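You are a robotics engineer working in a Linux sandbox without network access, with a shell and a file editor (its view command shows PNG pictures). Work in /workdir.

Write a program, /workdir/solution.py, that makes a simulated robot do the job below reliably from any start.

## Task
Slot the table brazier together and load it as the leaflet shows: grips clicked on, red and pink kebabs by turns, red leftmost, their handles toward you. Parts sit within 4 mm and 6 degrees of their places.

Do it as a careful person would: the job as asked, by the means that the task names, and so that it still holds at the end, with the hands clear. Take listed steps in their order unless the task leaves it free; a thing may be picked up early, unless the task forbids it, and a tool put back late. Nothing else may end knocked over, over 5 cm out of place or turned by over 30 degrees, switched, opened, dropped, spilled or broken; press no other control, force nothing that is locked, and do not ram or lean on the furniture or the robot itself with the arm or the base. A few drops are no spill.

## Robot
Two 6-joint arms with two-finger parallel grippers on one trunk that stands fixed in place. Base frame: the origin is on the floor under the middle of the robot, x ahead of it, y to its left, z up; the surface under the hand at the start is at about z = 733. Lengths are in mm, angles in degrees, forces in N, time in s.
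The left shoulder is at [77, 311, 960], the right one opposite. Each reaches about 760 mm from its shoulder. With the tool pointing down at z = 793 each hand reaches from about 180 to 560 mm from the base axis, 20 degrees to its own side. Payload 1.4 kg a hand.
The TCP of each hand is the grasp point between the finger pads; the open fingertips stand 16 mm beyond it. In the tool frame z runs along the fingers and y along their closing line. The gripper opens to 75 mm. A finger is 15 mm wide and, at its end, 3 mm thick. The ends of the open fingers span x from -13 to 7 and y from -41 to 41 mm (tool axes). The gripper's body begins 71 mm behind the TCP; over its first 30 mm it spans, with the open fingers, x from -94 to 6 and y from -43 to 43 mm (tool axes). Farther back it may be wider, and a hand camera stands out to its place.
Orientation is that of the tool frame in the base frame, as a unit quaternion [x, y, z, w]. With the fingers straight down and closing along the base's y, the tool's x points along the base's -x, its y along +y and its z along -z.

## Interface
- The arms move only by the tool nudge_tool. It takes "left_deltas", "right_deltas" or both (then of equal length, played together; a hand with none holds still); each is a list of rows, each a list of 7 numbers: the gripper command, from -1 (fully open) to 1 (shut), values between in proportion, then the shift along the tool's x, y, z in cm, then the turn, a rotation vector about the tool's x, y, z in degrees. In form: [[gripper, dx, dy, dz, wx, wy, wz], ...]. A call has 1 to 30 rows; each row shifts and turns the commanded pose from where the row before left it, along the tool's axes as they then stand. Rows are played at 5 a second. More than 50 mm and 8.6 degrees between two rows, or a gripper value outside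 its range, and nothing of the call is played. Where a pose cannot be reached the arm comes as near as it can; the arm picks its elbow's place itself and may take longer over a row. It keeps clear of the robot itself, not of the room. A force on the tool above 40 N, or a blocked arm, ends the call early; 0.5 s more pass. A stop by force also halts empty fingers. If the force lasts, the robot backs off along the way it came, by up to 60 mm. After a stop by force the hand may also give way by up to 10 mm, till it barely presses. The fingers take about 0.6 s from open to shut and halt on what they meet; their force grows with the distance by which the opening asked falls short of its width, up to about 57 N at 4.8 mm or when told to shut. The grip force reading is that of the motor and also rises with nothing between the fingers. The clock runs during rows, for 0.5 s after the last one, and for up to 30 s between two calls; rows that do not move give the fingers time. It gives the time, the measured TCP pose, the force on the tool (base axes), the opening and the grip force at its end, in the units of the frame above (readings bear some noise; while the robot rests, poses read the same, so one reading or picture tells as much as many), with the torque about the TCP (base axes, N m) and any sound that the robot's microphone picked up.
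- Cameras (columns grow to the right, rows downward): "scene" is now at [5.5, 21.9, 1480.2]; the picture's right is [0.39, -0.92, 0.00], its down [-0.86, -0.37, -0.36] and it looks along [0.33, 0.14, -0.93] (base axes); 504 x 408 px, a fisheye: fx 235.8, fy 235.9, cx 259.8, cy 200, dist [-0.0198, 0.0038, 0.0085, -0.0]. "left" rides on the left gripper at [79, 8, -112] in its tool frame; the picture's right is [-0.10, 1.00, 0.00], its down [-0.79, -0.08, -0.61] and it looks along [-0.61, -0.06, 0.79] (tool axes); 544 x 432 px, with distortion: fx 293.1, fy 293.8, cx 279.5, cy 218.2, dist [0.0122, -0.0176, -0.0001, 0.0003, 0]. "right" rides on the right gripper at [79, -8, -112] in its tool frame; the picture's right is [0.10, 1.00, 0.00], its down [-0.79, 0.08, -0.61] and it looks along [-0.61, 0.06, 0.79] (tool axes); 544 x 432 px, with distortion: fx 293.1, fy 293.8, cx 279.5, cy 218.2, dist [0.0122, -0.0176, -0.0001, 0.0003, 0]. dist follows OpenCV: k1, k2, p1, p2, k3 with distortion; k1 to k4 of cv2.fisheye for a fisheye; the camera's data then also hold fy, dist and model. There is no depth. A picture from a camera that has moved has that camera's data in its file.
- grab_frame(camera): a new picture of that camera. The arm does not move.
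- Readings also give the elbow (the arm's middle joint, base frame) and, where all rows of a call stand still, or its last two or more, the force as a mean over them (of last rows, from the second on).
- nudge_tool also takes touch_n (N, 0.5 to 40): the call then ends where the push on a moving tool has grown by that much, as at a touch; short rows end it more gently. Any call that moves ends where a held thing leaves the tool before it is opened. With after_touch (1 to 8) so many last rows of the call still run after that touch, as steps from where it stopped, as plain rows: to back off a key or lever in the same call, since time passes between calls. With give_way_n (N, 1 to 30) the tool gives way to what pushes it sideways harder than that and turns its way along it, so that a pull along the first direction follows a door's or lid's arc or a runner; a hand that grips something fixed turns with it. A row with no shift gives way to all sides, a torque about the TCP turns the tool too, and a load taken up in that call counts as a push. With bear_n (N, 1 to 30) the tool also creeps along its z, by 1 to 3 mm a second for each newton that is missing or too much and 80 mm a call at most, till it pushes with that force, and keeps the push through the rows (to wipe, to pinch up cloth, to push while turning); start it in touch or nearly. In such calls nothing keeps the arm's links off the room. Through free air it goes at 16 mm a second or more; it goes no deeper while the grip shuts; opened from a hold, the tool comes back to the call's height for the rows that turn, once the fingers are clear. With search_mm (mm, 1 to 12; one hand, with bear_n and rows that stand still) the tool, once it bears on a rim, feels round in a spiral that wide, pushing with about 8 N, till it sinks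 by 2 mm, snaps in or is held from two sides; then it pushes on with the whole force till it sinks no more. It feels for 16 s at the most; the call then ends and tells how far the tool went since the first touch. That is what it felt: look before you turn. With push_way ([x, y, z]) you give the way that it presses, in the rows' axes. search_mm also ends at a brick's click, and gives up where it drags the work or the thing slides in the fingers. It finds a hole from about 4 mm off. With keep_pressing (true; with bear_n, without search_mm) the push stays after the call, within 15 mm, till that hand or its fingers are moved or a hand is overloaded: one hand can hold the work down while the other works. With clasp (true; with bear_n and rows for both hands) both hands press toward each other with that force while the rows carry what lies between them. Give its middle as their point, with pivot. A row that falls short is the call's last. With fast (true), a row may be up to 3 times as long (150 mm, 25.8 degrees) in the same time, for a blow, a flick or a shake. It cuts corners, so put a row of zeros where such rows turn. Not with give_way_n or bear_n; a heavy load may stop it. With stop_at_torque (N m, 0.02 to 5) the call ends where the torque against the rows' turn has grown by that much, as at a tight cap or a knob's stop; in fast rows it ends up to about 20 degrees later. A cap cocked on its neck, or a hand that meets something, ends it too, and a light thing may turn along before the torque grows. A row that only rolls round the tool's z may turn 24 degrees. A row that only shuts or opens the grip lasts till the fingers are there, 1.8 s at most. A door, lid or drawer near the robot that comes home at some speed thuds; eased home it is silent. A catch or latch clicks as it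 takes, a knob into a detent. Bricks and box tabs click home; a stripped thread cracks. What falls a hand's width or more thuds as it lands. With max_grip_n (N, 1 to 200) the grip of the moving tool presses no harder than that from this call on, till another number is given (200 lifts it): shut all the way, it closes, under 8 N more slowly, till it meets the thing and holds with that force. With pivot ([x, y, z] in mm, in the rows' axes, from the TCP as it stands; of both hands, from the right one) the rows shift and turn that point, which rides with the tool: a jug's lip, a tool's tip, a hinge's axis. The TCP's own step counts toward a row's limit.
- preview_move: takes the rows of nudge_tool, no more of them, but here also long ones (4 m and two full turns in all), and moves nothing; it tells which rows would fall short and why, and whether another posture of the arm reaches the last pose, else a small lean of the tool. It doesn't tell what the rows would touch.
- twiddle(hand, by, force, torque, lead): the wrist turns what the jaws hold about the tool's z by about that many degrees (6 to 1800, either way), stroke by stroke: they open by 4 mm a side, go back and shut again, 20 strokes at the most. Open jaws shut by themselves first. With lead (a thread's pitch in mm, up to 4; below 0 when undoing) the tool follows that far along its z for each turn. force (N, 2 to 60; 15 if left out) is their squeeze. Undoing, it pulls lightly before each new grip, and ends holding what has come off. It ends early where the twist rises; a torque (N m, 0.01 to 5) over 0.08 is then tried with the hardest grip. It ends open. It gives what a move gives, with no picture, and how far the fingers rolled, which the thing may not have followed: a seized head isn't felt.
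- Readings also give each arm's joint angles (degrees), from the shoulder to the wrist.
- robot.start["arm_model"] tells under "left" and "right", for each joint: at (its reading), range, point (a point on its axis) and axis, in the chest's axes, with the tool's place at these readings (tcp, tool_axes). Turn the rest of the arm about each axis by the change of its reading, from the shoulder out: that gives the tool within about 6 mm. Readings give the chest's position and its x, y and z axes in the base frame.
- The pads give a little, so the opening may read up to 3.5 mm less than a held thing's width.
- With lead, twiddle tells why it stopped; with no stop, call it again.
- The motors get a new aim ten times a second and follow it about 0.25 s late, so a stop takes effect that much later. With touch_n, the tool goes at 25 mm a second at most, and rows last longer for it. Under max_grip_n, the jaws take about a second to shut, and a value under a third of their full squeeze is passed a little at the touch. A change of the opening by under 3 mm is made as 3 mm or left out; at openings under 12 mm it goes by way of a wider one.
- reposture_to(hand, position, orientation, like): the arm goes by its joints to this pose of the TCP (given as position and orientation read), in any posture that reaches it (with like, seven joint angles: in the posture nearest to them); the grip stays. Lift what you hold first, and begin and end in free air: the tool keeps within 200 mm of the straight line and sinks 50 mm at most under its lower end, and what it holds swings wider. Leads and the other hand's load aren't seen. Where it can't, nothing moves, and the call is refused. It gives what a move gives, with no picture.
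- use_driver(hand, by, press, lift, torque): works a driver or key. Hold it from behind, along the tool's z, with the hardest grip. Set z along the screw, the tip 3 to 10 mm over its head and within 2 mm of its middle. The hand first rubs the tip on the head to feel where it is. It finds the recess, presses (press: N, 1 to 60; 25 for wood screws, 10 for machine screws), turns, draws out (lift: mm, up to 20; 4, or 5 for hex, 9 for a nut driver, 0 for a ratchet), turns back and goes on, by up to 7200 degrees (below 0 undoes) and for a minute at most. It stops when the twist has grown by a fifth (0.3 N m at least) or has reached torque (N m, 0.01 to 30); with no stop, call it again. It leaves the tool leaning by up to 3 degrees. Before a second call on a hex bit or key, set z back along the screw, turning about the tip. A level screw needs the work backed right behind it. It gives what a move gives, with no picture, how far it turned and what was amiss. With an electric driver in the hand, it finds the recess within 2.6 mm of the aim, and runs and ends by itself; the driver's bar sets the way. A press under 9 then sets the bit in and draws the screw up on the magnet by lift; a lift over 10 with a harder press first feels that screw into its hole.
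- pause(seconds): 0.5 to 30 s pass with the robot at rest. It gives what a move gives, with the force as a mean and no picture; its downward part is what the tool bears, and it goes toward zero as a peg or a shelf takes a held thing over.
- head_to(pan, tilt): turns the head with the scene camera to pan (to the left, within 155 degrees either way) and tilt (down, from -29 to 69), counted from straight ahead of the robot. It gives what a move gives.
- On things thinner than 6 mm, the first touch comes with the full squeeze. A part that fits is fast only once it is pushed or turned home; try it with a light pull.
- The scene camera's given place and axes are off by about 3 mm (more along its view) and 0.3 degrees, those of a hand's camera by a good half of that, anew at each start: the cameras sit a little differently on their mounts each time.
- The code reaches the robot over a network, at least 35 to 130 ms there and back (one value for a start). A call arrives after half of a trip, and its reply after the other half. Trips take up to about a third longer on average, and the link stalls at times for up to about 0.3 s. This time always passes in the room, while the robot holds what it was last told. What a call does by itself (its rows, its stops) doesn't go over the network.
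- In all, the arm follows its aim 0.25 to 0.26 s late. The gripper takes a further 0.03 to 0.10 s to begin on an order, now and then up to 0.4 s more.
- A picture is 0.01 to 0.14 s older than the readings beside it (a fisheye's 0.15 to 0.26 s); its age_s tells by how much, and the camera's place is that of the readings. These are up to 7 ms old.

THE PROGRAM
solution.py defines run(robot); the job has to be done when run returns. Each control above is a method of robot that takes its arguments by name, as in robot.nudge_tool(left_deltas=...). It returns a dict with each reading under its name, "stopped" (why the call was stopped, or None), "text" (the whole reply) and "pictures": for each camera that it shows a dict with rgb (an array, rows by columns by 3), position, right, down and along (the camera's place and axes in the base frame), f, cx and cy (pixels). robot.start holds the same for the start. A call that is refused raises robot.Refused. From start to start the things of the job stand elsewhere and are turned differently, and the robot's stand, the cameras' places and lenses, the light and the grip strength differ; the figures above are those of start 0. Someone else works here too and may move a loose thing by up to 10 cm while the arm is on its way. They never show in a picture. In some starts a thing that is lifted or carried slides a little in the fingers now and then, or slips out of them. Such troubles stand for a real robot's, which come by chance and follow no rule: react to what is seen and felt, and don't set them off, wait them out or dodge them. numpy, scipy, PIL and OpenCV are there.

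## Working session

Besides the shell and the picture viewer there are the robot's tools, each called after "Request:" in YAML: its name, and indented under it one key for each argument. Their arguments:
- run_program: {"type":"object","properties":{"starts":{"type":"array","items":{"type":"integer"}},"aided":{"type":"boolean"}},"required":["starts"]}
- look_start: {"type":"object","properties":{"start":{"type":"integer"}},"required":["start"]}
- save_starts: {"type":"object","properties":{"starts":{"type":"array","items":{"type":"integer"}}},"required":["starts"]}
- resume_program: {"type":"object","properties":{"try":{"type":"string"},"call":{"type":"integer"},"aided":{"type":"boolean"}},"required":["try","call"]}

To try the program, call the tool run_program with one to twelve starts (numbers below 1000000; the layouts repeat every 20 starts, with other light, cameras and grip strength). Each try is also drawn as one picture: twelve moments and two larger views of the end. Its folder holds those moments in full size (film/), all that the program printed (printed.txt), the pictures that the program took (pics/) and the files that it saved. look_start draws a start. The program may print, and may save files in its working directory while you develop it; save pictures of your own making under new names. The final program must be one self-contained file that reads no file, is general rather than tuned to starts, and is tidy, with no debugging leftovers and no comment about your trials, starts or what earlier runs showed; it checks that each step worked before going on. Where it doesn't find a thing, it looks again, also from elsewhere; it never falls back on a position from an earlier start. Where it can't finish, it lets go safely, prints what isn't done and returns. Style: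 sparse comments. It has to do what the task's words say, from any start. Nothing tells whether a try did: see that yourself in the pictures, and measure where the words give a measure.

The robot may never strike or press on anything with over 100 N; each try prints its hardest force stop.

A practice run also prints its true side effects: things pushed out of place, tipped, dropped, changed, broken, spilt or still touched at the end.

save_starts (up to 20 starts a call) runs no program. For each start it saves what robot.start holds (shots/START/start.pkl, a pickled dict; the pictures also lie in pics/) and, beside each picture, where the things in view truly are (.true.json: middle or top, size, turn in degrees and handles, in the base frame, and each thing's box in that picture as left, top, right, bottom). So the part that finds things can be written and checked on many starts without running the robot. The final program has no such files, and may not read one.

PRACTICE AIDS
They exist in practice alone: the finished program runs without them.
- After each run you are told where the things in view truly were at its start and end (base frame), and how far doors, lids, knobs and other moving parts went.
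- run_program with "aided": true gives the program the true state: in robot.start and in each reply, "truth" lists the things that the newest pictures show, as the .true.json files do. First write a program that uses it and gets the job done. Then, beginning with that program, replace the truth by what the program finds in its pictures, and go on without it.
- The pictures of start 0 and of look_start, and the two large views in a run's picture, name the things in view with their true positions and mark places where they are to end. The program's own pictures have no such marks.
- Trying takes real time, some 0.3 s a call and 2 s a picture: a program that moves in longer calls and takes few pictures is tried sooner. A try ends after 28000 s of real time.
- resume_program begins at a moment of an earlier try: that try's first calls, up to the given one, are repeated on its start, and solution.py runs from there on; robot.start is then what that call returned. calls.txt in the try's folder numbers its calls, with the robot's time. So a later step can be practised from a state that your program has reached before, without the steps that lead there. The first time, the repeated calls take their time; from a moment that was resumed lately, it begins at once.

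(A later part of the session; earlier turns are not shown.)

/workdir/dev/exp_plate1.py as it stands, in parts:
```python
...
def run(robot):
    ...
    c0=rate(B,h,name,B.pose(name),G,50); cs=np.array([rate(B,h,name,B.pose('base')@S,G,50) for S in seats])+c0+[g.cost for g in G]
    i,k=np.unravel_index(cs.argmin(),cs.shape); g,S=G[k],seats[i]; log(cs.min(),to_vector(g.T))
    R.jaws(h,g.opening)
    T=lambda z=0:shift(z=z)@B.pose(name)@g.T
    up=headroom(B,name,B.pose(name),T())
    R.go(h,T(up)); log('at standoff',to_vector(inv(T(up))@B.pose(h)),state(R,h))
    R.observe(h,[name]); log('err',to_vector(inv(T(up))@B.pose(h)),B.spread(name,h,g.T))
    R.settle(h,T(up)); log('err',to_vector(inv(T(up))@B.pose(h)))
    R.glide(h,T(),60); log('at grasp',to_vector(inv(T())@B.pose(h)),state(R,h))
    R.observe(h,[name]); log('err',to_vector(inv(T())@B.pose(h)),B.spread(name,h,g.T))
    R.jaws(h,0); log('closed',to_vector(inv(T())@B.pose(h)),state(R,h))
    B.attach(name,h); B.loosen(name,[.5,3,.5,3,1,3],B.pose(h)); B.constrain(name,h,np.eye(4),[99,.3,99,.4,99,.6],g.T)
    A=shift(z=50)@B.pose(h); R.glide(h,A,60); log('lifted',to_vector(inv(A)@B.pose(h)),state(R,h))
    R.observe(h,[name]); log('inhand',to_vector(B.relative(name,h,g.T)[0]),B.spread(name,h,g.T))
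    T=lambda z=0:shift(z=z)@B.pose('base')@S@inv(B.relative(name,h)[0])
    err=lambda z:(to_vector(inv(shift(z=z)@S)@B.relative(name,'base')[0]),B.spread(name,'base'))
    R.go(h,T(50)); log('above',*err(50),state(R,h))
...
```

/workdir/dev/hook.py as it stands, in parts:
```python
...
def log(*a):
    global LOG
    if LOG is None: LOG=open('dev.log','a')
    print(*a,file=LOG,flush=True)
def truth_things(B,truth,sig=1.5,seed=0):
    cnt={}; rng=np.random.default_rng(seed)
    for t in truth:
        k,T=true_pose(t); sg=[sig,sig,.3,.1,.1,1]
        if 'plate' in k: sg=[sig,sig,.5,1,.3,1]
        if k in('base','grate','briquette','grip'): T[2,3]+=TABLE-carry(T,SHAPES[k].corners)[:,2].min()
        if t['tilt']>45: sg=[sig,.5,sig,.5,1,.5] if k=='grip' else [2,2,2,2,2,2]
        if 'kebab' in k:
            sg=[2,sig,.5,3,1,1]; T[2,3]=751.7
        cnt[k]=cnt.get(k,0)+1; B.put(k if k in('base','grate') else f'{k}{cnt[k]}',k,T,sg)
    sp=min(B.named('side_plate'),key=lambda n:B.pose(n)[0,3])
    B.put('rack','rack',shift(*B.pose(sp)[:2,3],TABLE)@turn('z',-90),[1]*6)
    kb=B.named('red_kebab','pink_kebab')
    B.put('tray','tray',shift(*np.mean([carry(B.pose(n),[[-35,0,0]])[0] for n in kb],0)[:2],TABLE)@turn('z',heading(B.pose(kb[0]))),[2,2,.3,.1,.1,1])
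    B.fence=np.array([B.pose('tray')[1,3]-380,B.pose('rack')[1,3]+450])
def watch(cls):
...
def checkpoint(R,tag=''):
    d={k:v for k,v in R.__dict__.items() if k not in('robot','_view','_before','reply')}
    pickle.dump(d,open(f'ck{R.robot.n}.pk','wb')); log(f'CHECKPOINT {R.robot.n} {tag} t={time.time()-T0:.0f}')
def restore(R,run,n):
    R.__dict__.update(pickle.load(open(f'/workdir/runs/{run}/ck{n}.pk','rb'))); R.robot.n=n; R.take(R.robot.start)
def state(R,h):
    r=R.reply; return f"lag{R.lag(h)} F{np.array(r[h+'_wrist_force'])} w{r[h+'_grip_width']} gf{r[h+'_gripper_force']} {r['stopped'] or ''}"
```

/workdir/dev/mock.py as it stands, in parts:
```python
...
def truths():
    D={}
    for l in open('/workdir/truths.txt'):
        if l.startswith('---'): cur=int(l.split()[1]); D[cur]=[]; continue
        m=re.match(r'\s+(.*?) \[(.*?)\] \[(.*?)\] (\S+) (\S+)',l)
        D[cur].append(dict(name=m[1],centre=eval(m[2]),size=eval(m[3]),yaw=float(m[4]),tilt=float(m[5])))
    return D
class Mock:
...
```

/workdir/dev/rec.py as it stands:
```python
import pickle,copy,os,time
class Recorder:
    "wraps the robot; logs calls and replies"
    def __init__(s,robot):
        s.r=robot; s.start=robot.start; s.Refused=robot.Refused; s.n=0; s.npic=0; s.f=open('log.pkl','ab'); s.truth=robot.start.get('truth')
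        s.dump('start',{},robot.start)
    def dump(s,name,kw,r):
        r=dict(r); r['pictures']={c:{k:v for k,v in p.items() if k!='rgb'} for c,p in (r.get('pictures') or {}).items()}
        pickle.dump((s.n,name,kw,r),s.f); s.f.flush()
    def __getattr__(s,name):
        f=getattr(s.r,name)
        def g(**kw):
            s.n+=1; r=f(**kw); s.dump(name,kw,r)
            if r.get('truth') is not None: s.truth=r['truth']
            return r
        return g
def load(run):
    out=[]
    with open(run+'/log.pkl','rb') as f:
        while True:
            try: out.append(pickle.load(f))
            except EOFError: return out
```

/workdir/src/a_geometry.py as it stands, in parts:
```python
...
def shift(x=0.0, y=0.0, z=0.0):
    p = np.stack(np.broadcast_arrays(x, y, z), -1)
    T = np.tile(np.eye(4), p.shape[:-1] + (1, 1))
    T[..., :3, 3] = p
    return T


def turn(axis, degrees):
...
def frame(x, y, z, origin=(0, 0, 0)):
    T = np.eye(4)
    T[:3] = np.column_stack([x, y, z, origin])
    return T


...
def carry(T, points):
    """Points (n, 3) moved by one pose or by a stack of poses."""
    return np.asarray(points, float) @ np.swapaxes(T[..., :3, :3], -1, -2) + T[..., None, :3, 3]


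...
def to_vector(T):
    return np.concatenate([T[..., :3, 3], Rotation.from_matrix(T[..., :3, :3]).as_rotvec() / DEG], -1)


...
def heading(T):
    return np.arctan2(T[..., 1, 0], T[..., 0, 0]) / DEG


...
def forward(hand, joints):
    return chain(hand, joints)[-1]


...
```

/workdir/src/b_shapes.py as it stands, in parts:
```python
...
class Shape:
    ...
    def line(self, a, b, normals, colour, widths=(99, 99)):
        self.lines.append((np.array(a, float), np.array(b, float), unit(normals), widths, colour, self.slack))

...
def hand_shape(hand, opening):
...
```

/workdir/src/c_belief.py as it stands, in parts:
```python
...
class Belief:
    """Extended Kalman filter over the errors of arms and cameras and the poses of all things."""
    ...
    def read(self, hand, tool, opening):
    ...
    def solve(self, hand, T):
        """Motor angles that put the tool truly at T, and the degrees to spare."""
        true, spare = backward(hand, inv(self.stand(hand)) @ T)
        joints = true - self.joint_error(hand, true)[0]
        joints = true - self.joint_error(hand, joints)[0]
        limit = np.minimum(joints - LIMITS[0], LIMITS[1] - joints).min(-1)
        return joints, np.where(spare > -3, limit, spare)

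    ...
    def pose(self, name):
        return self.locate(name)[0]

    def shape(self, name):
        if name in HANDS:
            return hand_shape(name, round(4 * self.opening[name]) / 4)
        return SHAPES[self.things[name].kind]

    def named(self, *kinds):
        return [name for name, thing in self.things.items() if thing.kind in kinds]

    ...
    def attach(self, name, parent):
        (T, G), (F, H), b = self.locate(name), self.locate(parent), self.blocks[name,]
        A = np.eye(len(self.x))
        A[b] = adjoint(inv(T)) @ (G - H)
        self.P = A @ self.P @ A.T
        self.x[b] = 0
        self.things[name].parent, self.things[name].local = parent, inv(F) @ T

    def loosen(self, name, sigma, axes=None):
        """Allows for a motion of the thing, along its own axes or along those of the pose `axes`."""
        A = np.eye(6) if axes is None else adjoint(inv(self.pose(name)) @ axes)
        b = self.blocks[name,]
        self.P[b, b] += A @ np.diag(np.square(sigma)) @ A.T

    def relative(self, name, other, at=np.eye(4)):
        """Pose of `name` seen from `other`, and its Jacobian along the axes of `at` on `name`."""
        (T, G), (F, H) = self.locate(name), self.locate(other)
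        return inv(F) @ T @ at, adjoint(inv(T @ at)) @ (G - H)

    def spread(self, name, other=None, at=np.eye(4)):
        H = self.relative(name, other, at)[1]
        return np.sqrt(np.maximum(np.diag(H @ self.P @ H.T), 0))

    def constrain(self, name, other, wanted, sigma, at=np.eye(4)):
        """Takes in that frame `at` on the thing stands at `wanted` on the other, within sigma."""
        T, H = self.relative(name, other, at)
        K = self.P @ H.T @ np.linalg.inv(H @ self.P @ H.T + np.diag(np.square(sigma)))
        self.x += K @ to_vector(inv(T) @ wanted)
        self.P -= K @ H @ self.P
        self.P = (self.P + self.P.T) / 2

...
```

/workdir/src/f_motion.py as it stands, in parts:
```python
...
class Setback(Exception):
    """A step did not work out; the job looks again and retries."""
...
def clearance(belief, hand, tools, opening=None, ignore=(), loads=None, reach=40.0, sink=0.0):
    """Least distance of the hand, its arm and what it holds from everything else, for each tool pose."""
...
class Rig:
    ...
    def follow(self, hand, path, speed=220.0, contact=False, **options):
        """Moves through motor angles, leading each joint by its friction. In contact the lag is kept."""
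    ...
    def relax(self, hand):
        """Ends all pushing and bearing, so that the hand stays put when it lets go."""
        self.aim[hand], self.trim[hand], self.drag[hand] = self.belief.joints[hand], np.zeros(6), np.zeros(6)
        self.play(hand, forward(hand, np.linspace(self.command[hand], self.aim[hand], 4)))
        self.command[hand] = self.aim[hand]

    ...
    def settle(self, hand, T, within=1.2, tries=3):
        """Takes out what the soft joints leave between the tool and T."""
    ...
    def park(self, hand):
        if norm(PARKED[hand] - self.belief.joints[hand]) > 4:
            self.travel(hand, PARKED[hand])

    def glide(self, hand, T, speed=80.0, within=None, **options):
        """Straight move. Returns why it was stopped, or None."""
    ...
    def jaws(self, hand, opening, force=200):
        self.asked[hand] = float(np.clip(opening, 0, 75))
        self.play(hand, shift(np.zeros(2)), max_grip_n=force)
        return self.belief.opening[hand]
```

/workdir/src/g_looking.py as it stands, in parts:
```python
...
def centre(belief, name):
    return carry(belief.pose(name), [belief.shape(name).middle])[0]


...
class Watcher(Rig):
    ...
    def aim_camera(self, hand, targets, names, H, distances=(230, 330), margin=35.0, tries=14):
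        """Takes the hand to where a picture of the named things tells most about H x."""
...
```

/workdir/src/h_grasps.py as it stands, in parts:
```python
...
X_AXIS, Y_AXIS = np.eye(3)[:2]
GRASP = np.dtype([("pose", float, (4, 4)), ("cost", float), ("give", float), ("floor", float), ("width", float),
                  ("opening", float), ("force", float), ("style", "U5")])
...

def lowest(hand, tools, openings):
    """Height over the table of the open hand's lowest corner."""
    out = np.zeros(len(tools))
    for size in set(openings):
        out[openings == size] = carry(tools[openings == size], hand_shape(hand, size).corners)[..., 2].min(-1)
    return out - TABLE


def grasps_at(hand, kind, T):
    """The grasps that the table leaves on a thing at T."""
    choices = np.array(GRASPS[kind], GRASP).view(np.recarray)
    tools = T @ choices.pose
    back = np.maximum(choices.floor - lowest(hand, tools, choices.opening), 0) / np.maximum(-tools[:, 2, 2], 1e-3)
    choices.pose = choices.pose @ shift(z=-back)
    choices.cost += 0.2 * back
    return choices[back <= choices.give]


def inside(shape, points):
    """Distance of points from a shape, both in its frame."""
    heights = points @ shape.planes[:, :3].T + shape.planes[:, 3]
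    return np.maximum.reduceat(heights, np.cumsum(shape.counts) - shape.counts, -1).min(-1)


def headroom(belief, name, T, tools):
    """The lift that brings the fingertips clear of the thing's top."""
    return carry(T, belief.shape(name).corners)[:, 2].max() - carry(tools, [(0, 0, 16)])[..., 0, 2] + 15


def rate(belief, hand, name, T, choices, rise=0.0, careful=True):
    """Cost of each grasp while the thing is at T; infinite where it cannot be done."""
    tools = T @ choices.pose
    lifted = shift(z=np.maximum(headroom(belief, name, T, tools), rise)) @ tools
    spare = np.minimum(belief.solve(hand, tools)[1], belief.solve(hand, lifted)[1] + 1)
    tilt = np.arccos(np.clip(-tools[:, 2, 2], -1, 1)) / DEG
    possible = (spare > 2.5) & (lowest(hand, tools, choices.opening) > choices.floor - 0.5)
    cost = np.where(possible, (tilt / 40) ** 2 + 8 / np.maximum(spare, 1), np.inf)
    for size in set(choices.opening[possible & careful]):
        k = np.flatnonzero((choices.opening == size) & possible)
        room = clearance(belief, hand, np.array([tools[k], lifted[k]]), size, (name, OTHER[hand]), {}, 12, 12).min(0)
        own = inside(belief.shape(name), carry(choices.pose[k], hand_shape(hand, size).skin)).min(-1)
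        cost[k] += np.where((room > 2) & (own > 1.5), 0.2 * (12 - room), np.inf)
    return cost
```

View /workdir/v/o.png

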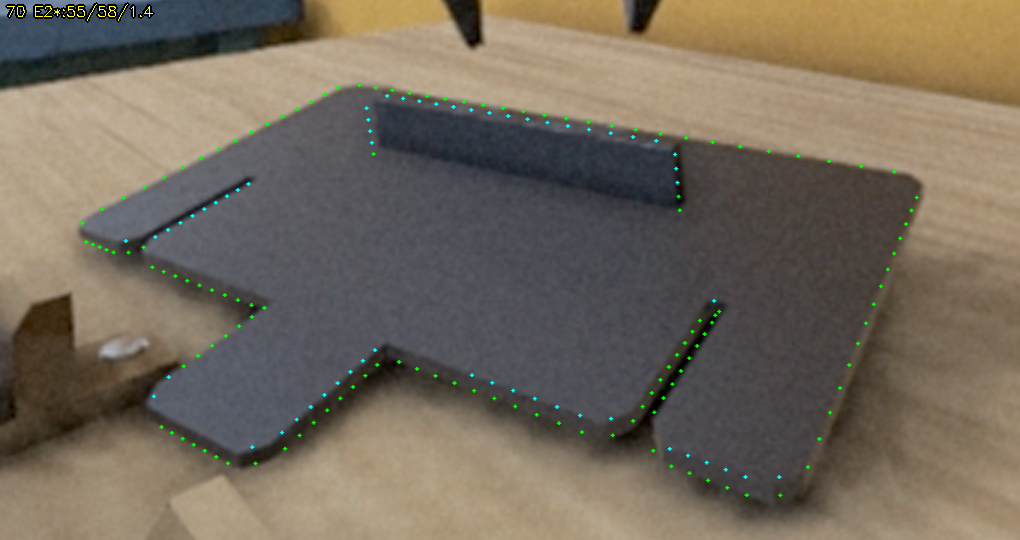

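```bash
cd /workdir && python3 - <<'E'
p='src/h_grasps.py'; s=open(p).read()
a=s.index("GRASP = "); b=s.index("def lowest(")
s=s[:a]+'''GRASP = np.dtype([("pose", float, (4, 4)), ("held", float, (4, 4)), ("cost", float), ("give", float), ("push", float),
                  ("width", float), ("opening", float), ("force", float), ("style", "U5")])
TIP_GAP = 1.5


def span(limit, step):
    return np.arange(-limit, limit + 1, step)


def pinches(points, closing, leans, bite, width, opening, give=0.0, cost=0.0, force=200, style="flat"):
    """Tool poses on a thing. The fingertips reach `bite` past a point, or up to `give` less where the table is in
    the way, and lean from the thing's upright about the closing line."""
    rows = []
    for (k, point), y, lean in itertools.product(enumerate(points), (closing, -closing), leans):
        T = frame(np.cross(UP, y), y, -UP, point) @ turn("y", lean) @ shift(z=bite - 16)
        rows.append((T, T, cost + 0.5 * (k > 0), give, 0, width, opening, force, style))
    return rows


def ledge_pinches():
    """Pinches on the ledge of a fallen end plate. Taken askew, the plate turns square to the pads as it lifts."""
    rows = []
    for face, sign, skew, lean in itertools.product((1, -1), (1, -1), span(60, 5), span(45, 15)):
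        y, z = sign * UP, -face * Y_AXIS
        square = frame(np.cross(y, z), y, z, (0, face * 9.5, LEDGE - 2))
        T = square @ turn("x", skew) @ turn("y", lean)
        width = 4 * np.cos(skew * DEG) + 12.5 * abs(np.sin(skew * DEG))
        opening = 2 * round(max(width + 9, 19) / 2)
        tips = np.array(list(itertools.product((-5.5, 6.5), (-opening / 2 - 3, opening / 2 + 3), (16,))))
        depth = ((face * carry(T, tips)[:, 1]).min() - 2) / -(face * T[1, 2])
        push = (opening - width) / 2 * abs(np.tan(skew * DEG)) + 2
        held = square @ turn("y", lean) @ shift(z=-10 - abs(skew) / 10)
        rows.append((T @ shift(z=depth), held, 2 + (skew / 18) ** 2 + (lean / 40) ** 2, 0, push, 4, opening, 200, "ledge"))
    return rows


GRASPS = dict(
    end_plate=pinches([(0, 0, 96), (35, 0, 80), (-35, 0, 80)], Y_AXIS, span(50, 10), 8, 3, 24) + ledge_pinches()
    + pinches([(0, 0, 110)], X_AXIS, span(40, 10), 5, 30, 50, cost=3, style="edge"),
    side_plate=pinches([(0, 0, 55), (38, 0, 55), (-38, 0, 55)], Y_AXIS, span(50, 10), 10, 3, 22),
    grate=pinches([(0, 0, 19)], X_AXIS, span(32, 8), 8, 5, 28),
    briquette=pinches([(0, 0, 0), (15, 0, 0), (-15, 0, 0)], Y_AXIS, span(40, 10), 4, 36, 58, force=20, style="edge"),
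    grip=pinches([(0, 0, 16)], Y_AXIS, span(40, 10), 8, 13, 34)
    + pinches([(0, 0, 11)], X_AXIS, span(127.5, 7.5), 7, 60, 75, give=7, cost=1),
    red_kebab=pinches([(-112, 0, 0), (-135, 0, 0)], Y_AXIS, span(48, 8), 5, 15, 32))
GRASPS["pink_kebab"] = GRASPS["red_kebab"]


'''+s[b:]
s=s.replace('''    back = np.maximum(choices.floor - lowest(hand, tools, choices.opening), 0) / np.maximum(-tools[:, 2, 2], 1e-3)
    choices.pose = choices.pose @ shift(z=-back)
    choices.cost += 0.2 * back
    return choices[back <= choices.give]
''','''    back = np.maximum(TIP_GAP - lowest(hand, tools, choices.opening), 0) / np.maximum(-tools[:, 2, 2], 1e-3)
    choices.cost += np.where((back <= choices.give) & (tools[:, 2, 2] < -0.3), 0.2 * back, np.inf)
    choices.pose, choices.held = (poses @ shift(z=-np.minimum(back, choices.give)) for poses in (choices.pose, choices.held))
    return choices
''')
s=s.replace("possible = (spare > 2.5) & (lowest(hand, tools, choices.opening) > choices.floor - 0.5)","possible = (spare > 2.5) & np.isfinite(choices.cost) & (lowest(hand, tools, choices.opening) > 0)")
s=s.replace("(own > 1.5)","(own > 0.2)")
open(p,'w').write(s)
p='dev/hook.py'; s=open(p).read()
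s=s.replace('''        cnt[k]=cnt.get(k,0)+1; B.put(k if k in('base','grate') else f'{k}{cnt[k]}',k,T,sg)
''','''        cnt[k]=cnt.get(k,0)+1; n=k if k in('base','grate') else f'{k}{cnt[k]}'; B.put(n,k,T,sg)
        if k=='end_plate' and t['tilt'] in(98,99) and t['centre'][2]<=745: snap(B,n)
''')
s+='''def snap(B,name):
    T=B.pose(name); p=T[:3,3]
    W=shift(p[0],p[1],0)@turn('z',heading(T))@turn('x',99.0); W[2,3]+=TABLE-carry(W,B.shape(name).corners)[:,2].min()
    B.put(name,'end_plate',W,[.2]*6); B.loosen(name,[1.5,1.5,0,0,0,1],shift(*carry(W,[(0,0,62)])[0]))
'''
open(p,'w').write(s)
E
cat > dev/t7.py <<'E'
from mock import *
from h_grasps import *
D=truths(); h='left'
for s in range(20):
    B=Belief(); truth_things(B,D[s]); B.opening=dict(left=75,right=75); B.joints=dict(PARKED)
    names=sorted(B.named('end_plate'),key=lambda n:-centre(B,n)[2]); out=[]
    for name in names:
        t=time.time(); P=B.pose(name); G=grasps_at(h,'end_plate',P); c=rate(B,h,name,P,G,80)+G.cost; g=G[c.argmin()]; T=P@g.pose
        out.append(f"{g.style} c{c.min():.1f} skew{np.arcsin(abs((g.pose)[1,1]))/DEG if g.style=='ledge' else 0:.0f} tilt{np.arccos(-T[2,2])/DEG:.0f} sp{B.solve(h,T)[1]:.0f} room{clearance(B,h,T,g.opening,(name,'right'),{},30,30):.0f} ({time.time()-t:.1f}s)")
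        del B.things[name]
    print(s,' | '.join(out))
E
cd dev; python3 t7.py
```

```text
0 edge c3.8 skew0 tilt30 sp50 room30 (0.2s) | ledge c3.0 skew5 tilt31 sp34 room30 (0.1s)
1 flat c1.9 skew0 tilt10 sp22 room30 (0.1s) | ledge c3.3 skew10 tilt19 sp11 room30 (0.1s)
2 flat c0.6 skew0 tilt0 sp29 room30 (0.2s) | ledge c3.3 skew0 tilt31 sp53 room26 (0.1s)
3 flat c1.2 skew0 tilt30 sp27 room27 (0.1s) | ledge c9.6 skew45 tilt36 sp26 room30 (0.0s)
4 flat c0.5 skew0 tilt10 sp21 room30 (0.2s) | ledge c3.8 skew15 tilt25 sp15 room30 (0.1s)
5 flat c1.8 skew0 tilt20 sp23 room26 (0.2s) | ledge c3.9 skew15 tilt28 sp14 room28 (0.1s)
6 flat c0.5 skew0 tilt10 sp21 room30 (0.2s) | ledge c4.2 skew10 tilt16 sp15 room7 (0.1s)
7 flat c0.6 skew0 tilt10 sp14 room23 (0.2s) | flat c1.1 skew0 tilt30 sp21 room30 (0.1s)
8 flat c1.8 skew0 tilt20 sp23 room26 (0.2s) | ledge c3.7 skew10 tilt24 sp9 room26 (0.1s)
9 flat c1.5 skew0 tilt20 sp26 room26 (0.2s) | ledge c4.8 skew0 tilt46 sp43 room16 (0.0s)
10 flat c0.5 skew0 tilt10 sp21 room30 (0.2s) | flat c1.2 skew0 tilt40 sp52 room30 (0.0s)
11 flat c1.2 skew0 tilt30 sp27 room27 (0.2s) | ledge c6.6 skew30 tilt41 sp14 room30 (0.1s)
12 flat c0.6 skew0 tilt0 sp29 room30 (0.2s) | ledge c4.4 skew25 tilt16 sp31 room30 (0.1s)
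13 flat c0.5 skew0 tilt10 sp20 room21 (0.2s) | ledge c5.0 skew5 tilt47 sp33 room30 (0.0s)
14 flat c1.2 skew0 tilt30 sp27 room18 (0.2s) | edge c3.8 skew0 tilt30 sp50 room30 (0.1s)
15 flat c1.5 skew0 tilt20 sp26 room26 (0.2s) | ledge c4.4 skew20 tilt29 sp15 room29 (0.1s)
16 ledge c4.3 skew20 tilt23 sp14 room11 (0.1s) | ledge c5.3 skew30 tilt18 sp24 room16 (0.1s)
17 ledge c2.5 skew5 tilt6 sp18 room14 (0.2s) | ledge c4.2 skew20 tilt29 sp18 room30 (0.1s)
18 edge c3.8 skew0 tilt30 sp56 room30 (0.1s) | edge c6.3 skew0 tilt43 sp58 room2 (0.1s)
19 flat c1.5 skew0 tilt20 sp26 room26 (0.2s) | ledge c5.0 skew25 tilt34 sp28 room30 (0.1s)
```

```bash
cd /workdir && cat > src/i_handling.py <<'E'
from h_grasps import *  # DEV


# ---------------------------------------------------------------- handling

def note(*words):  # DEV
    pass  # DEV


class Lost(Setback):
    """A thing is not where it was believed to be."""

    def __init__(self, name):
        super().__init__(f"lost sight of the {name}")
        self.name = name


class Handler(Watcher):
    """Picks things up, passes them from hand to hand and puts them down."""

    def confirm(self, name, *cameras):
        """Makes sure by the first camera that shows it well that the thing is where it is believed to be."""
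        for camera in cameras:
            found = self.observe(camera, [name])[name]
            if found.ok and found.seen > 5:
                return
        raise Lost(name)

    def close_on(self, hand, name, g):
        B = self.belief
        width = self.jaws(hand, 0, g.force)
        note("closed", width, to_vector(B.relative(name, hand, g.pose)[0]))  # DEV
        if not max(g.width - 6, 1) < width < g.width + (13 if g.style == "ledge" else 4):
            self.jaws(hand, g.opening)
            return False
        B.attach(name, hand)
        if g.style == "ledge":
            B.put(name, "end_plate", inv(g.held), [0.01] * 6, hand)
            B.loosen(name, [3, 0.5, 2.5, 3, 4, 1], B.pose(hand))
        else:
            B.loosen(name, [0.7, 4, 0.7, 4, 1, 4], B.pose(hand))
            B.constrain(name, hand, np.eye(4), [99, 0.3, 99, 0.4 if g.style == "flat" else 3, 99, 0.6], g.pose)
        return True

    def let_go(self, hand, name, opening, parent=None):
        self.belief.attach(name, parent)
        self.relax(hand)
        self.jaws(hand, opening)

    def pick(self, hand, name, g, rise):
        B = self.belief

        def over(height):
            return shift(z=height) @ B.pose(name) @ g.pose

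        high = headroom(B, name, B.pose(name), over(0))
        self.park(OTHER[hand])
        self.jaws(hand, g.opening)
        for _ in range(3):
            self.go(hand, over(high))
            self.confirm(name, hand)
            if gap(B.pose(hand), over(high))[0] < 8:
                break
        self.settle(hand, over(high), 2)
        self.glide(hand, over(min(12, high / 2)), 70, within=1.5)
        self.glide(hand, over(0) @ shift(z=g.push), 40, contact=True)
        note("at grasp", self.lag(hand))  # DEV
        if not self.close_on(hand, name, g):
            self.glide(hand, shift(z=high) @ B.pose(hand))
            raise Setback(f"missed the {name}")
        if self.glide(hand, shift(z=max(high, rise)) @ over(0) if g.style != "ledge" else shift(z=rise) @ B.pose(hand), 50):
            raise Setback(f"the {name} did not come along")
        self.confirm(name, hand, "scene")
        note("in hand", B.opening[hand], to_vector(B.relative(name, hand, g.held)[0]))  # DEV

    def meeting(self, giver, name, choices, costs):
        """A pose in the air at which the other hand can take the thing, and its grasp there."""
        B, taker = self.belief, OTHER[giver]
        local = B.relative(name, giver)[0]
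        giving = hand_shape(giver, round(B.opening[giver]) + 20)
        apart = np.array([min(inside(giving, carry(local @ g.pose @ shift(z=-back), hand_shape(taker, g.opening).skin)).min()
                              for back in (0, 25, 50)) if np.isfinite(cost) else 0 for g, cost in zip(choices, costs)])
        usable = np.flatnonzero(apart > 6)
        usable = usable[np.argsort((costs + 20 / np.maximum(apart, 1))[usable])[:24]]
        joints = self.rng.uniform((-70, 0, 0, -20, -70, -110), (10, 0, 0, 100, 70, 110), (1500, 6))
        tools = forward(giver, joints * (SIDE[giver], 1, 1, 1, 1, 1))
        tools[:, :3, 3] = self.rng.uniform((320, -90, 920), (470, 130, 1030), (len(tools), 3))
        spare = B.solve(giver, tools @ shift(z=-40))[1]
        spare = np.minimum(spare, B.solve(giver, tools)[1])
        tools, spare = tools[spare > 8], spare[spare > 8]
        taking = tools[:, None] @ local @ choices.pose[usable]
        spare = np.minimum(spare[:, None], np.minimum(B.solve(taker, taking)[1], B.solve(taker, taking @ shift(z=-55))[1]))
        cost = np.where(spare > 8, 40 / spare, np.inf) + (costs + 20 / np.maximum(apart, 1))[usable]
        cost += 1.5 * (tools[:, None, 2, 2] + taking[..., 2, 2])
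        before = dict(B.joints)
        try:
            for i, k in zip(*np.unravel_index(np.argsort(cost, None)[:80], cost.shape)):
                g = choices[usable[k]]
                B.joints[giver] = B.solve(giver, tools[i])[0]
                both = np.array([taking[i, k], taking[i, k] @ shift(z=-55)])
                if (np.isfinite(cost[i, k]) and clearance(B, giver, tools[i], ignore=[taker]) > 25
                        and clearance(B, taker, both, g.opening, [name, giver]).min() > 25
                        and clearance(B, taker, both, g.opening, [name]).min() > 6):
                    return tools[i], g
        finally:
            B.joints.update(before)
        raise Setback(f"no way to pass the {name} over")

    def hand_over(self, giver, name, choices, costs):
        B, taker = self.belief, OTHER[giver]
        T, g = self.meeting(giver, name, choices, costs)

        def before(distance):
            return B.pose(name) @ g.pose @ shift(z=-distance)

        self.park(taker)
        self.go(giver, T)
        self.confirm(name, giver, "scene")
        self.jaws(taker, g.opening)
        self.go(taker, before(55))
        self.confirm(name, taker, giver)
        self.glide(taker, before(42), 60, within=2)
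        self.observe(taker, [name])
        self.settle(taker, before(42), 2)
        self.glide(taker, before(0), 50, contact=True)
        note("taking", self.lag(taker))  # DEV
        opening = B.opening[giver] + 25
        if not self.close_on(taker, name, g):
            self.glide(taker, B.pose(taker) @ shift(z=-55))
            raise Setback(f"missed the {name}")
        self.follow(taker, [B.joints[taker]], contact=True)
        self.relax(giver)
        self.jaws(giver, opening)
        self.glide(giver, B.pose(giver) @ shift(z=-40))
        self.park(giver)
        self.confirm(name, taker, "scene")
        return g

    def put(self, hand, name, place, opening):
        """Lowers the held thing into its place and lets go."""
        B, helper = self.belief, OTHER[hand]
        focus = [name] + ["base"] * (place.parent is not None)

        def over(height):
            return shift(z=height) @ B.pose(place.parent) @ place.pose @ inv(B.relative(name, hand)[0])

        def off():
            return to_vector(inv(place.pose) @ B.relative(name, place.parent)[0])

        self.park(helper)
        self.go(hand, over(place.rise))
        self.observe(hand, focus)
        self.settle(hand, over(place.rise), 3)
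        cameras = [hand]
        if place.tight:
            B.loosen(name, [0.7, 0.2, 0.7, 0.2, 0.7, 0.2], B.pose(hand))
            mouth = carry(B.pose(place.parent) @ place.pose, [(0, 0, place.entry)])
            if self.aim_camera(helper, mouth, focus, B.relative(name, "base")[1], (190, 320), 45):
                cameras.insert(0, helper)
        for attempt in range(4):
            self.glide(hand, over(place.entry + 8), 60, within=2)
            if place.tight:
                for camera in cameras:
                    self.observe(camera, focus)
                note("mouth", off(), B.spread(name, place.parent))  # DEV
                self.settle(hand, over(place.entry + 8))
            for height in sorted({max(place.entry - 10, -4), -4}, reverse=True):
                self.glide(hand, over(height), 40, contact=True)
                note("down", height, off(), self.lag(hand))  # DEV
                if off()[2] > max(height, 0) + 5:
                    break
            else:
                break
        else:
            self.glide(hand, over(place.rise))
            raise Setback(f"the {name} does not go in")
        self.let_go(hand, name, opening, place.parent)
        B.loosen(name, [1.5, 1.5, 1.5, 1.5, 1.5, 1.5])
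        self.glide(hand, shift(z=headroom(B, name, B.pose(name), B.pose(hand)) + 10) @ B.pose(hand), 70)
        self.confirm(name, *cameras, "scene")
        note("placed", off())  # DEV
E
cat > solution.py <<'E'
import sys; sys.path[:0]=['/workdir/src','/workdir/dev']
import i_handling
from i_handling import *
from hook import *
i_handling.note=lambda *a:log('   ',*a)
watch(Watcher)
def tr(R,key):
    return [(t['centre'],t['yaw'],t['tilt']) for t in R.robot.truth if key in t['name']]
def run(robot):
    R=Handler(Recorder(robot)); restore(R,'012_start19',68); B=R.belief; h='left'
    for k in HANDS: R.command[k]=R.aim[k]=B.joints[k]
    name='end_plate2'; snap(B,name)
    G=grasps_at(h,'end_plate',B.pose(name)); c0=rate(B,h,name,B.pose(name),G,80)+G.cost; g=G[c0.argmin()]
    R.pick(h,name,g,90); log(tr(R,'end plate'),state(R,h)); checkpoint(R,'lifted')
    G=np.array(GRASPS['end_plate'],GRASP).view(np.recarray); G=G[G.style=='flat']
    R.hand_over(h,name,G,G.cost); log(tr(R,'end plate'),state(R,'right'))
    checkpoint(R,'handed')
E
cat > dev/t7.py <<'E'
from mock import *
from i_handling import *
D=truths(); h='left'
class Fake(Handler):
    def observe(s,c,focus=(),extra=3): return {n:SimpleNamespace(ok=True,seen=99,quality=1,step=0) for n in focus}
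    def close_on(s,hand,name,g):
        s.robot.w[hand]=g.width; s.asked[hand]=g.width; s.belief.put(name,s.belief.things[name].kind,inv(g.held),[.1]*6,hand); return True
    def lead(s,hand,j): return j*0
for s in (19,3,2):
    R=Fake(Mock(s)); B=R.belief; truth_things(B,D[s])
    for k in HANDS: R.park(k)
    a,name=sorted(B.named('end_plate'),key=lambda n:-centre(B,n)[2]); del B.things[a]
    t=time.time(); P=B.pose(name); G=grasps_at(h,'end_plate',P); c=rate(B,h,name,P,G,80)+G.cost; g=G[c.argmin()]
    R.pick(h,name,g,90); print(time.time()-t)
    G=np.array(GRASPS['end_plate'],GRASP).view(np.recarray); G=G[G.style=='flat']
    T,g=R.meeting(h,name,G,G.cost); print(time.time()-t,T[:3,3],T[:3,2],to_vector(g.pose),(T@B.things[name].local@g.pose)[:3,2])
    R.hand_over(h,name,G,G.cost); print(time.time()-t,R.robot.n)
E
cd dev; python3 t7.py
```

```text
0.21407723426818848
0.41468214988708496 [422.5   3.9 966.9] [ 0.2 -0.5 -0.8] [ -6.1   0.  101.1   0.  130.    0. ] [ 0.1  0.9 -0.5]
0.8099584579467773 18Traceback (most recent call last):
  File "/workdir/dev/t7.py", line 14, in <module>
    R.pick(h,name,g,90); print(time.time()-t)
    ~~~~~~^^^^^^^^^^^^^
  File "/workdir/src/i_handling.py", line 71, in pick
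    if self.glide(hand, shift(z=max(high, rise)) @ over(0) if g.style != "ledge" else shift(z=rise) @ B.pose(hand), 50):
       ~~~~~~~~~~^^^^^^^^^^^^^^^^^^^^^^^^^^^^^^^^^^^^^^^^^^^^^^^^^^^^^^^^^^^^^^^^^^^^^^^^^^^^^^^^^^^^^^^^^^^^^^^^^^^^^^
  File "/workdir/src/f_motion.py", line 238, in glide
    raise Setback("out of reach")
f_motion.Setback: out of reach
```

```bash
cd /workdir; ls; ls src dev runs; wc -l src/*.py
```

```text
dev
pics
runs
shots
solution.py
src
start0
truths.txt
v
dev:
__pycache__
bench.py
bfail.py
col.py
draw.py
exp_plate1.py
fing.py
hook.py
lib0.py
lock.py
mock.py
mont.py
reach.py
rec.py
rect.py
refine.py
reg.py
resid.py
room.py
servo.py
sfm.py
sfm2.py
sfm3.py
sfm4.py
sfm5.py
sfm6.py
show.py
sino.py
t1.py
t2.py
t3.py
t4.py
t5.py
t6.py
t7.py
t8.py
top.py
v1.py
zoom.py

runs:
002_start1
003_start14
004_start14
005_start14
007_start14
008_start18
008_start2
008_start9
009_start0
009_start1
009_start2
009_start3
009_start4
009_start5
009_start6
009_start7
009_start8
009_start9
010_start14
010_start19
011_start19
012_start19
013_start19
014_start19
015_start19
016_start19

src:
__pycache__
a_geometry.py
b_shapes.py
c_belief.py
d_vision.py
e_search.py
f_motion.py
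g_looking.py
h_grasps.py
i_handling.py
  158 src/a_geometry.py
  246 src/b_shapes.py
  173 src/c_belief.py
  249 src/d_vision.py
    1 src/e_search.py
  247 src/f_motion.py
  100 src/g_looking.py
   97 src/h_grasps.py
  181 src/i_handling.py
 1452 total
```

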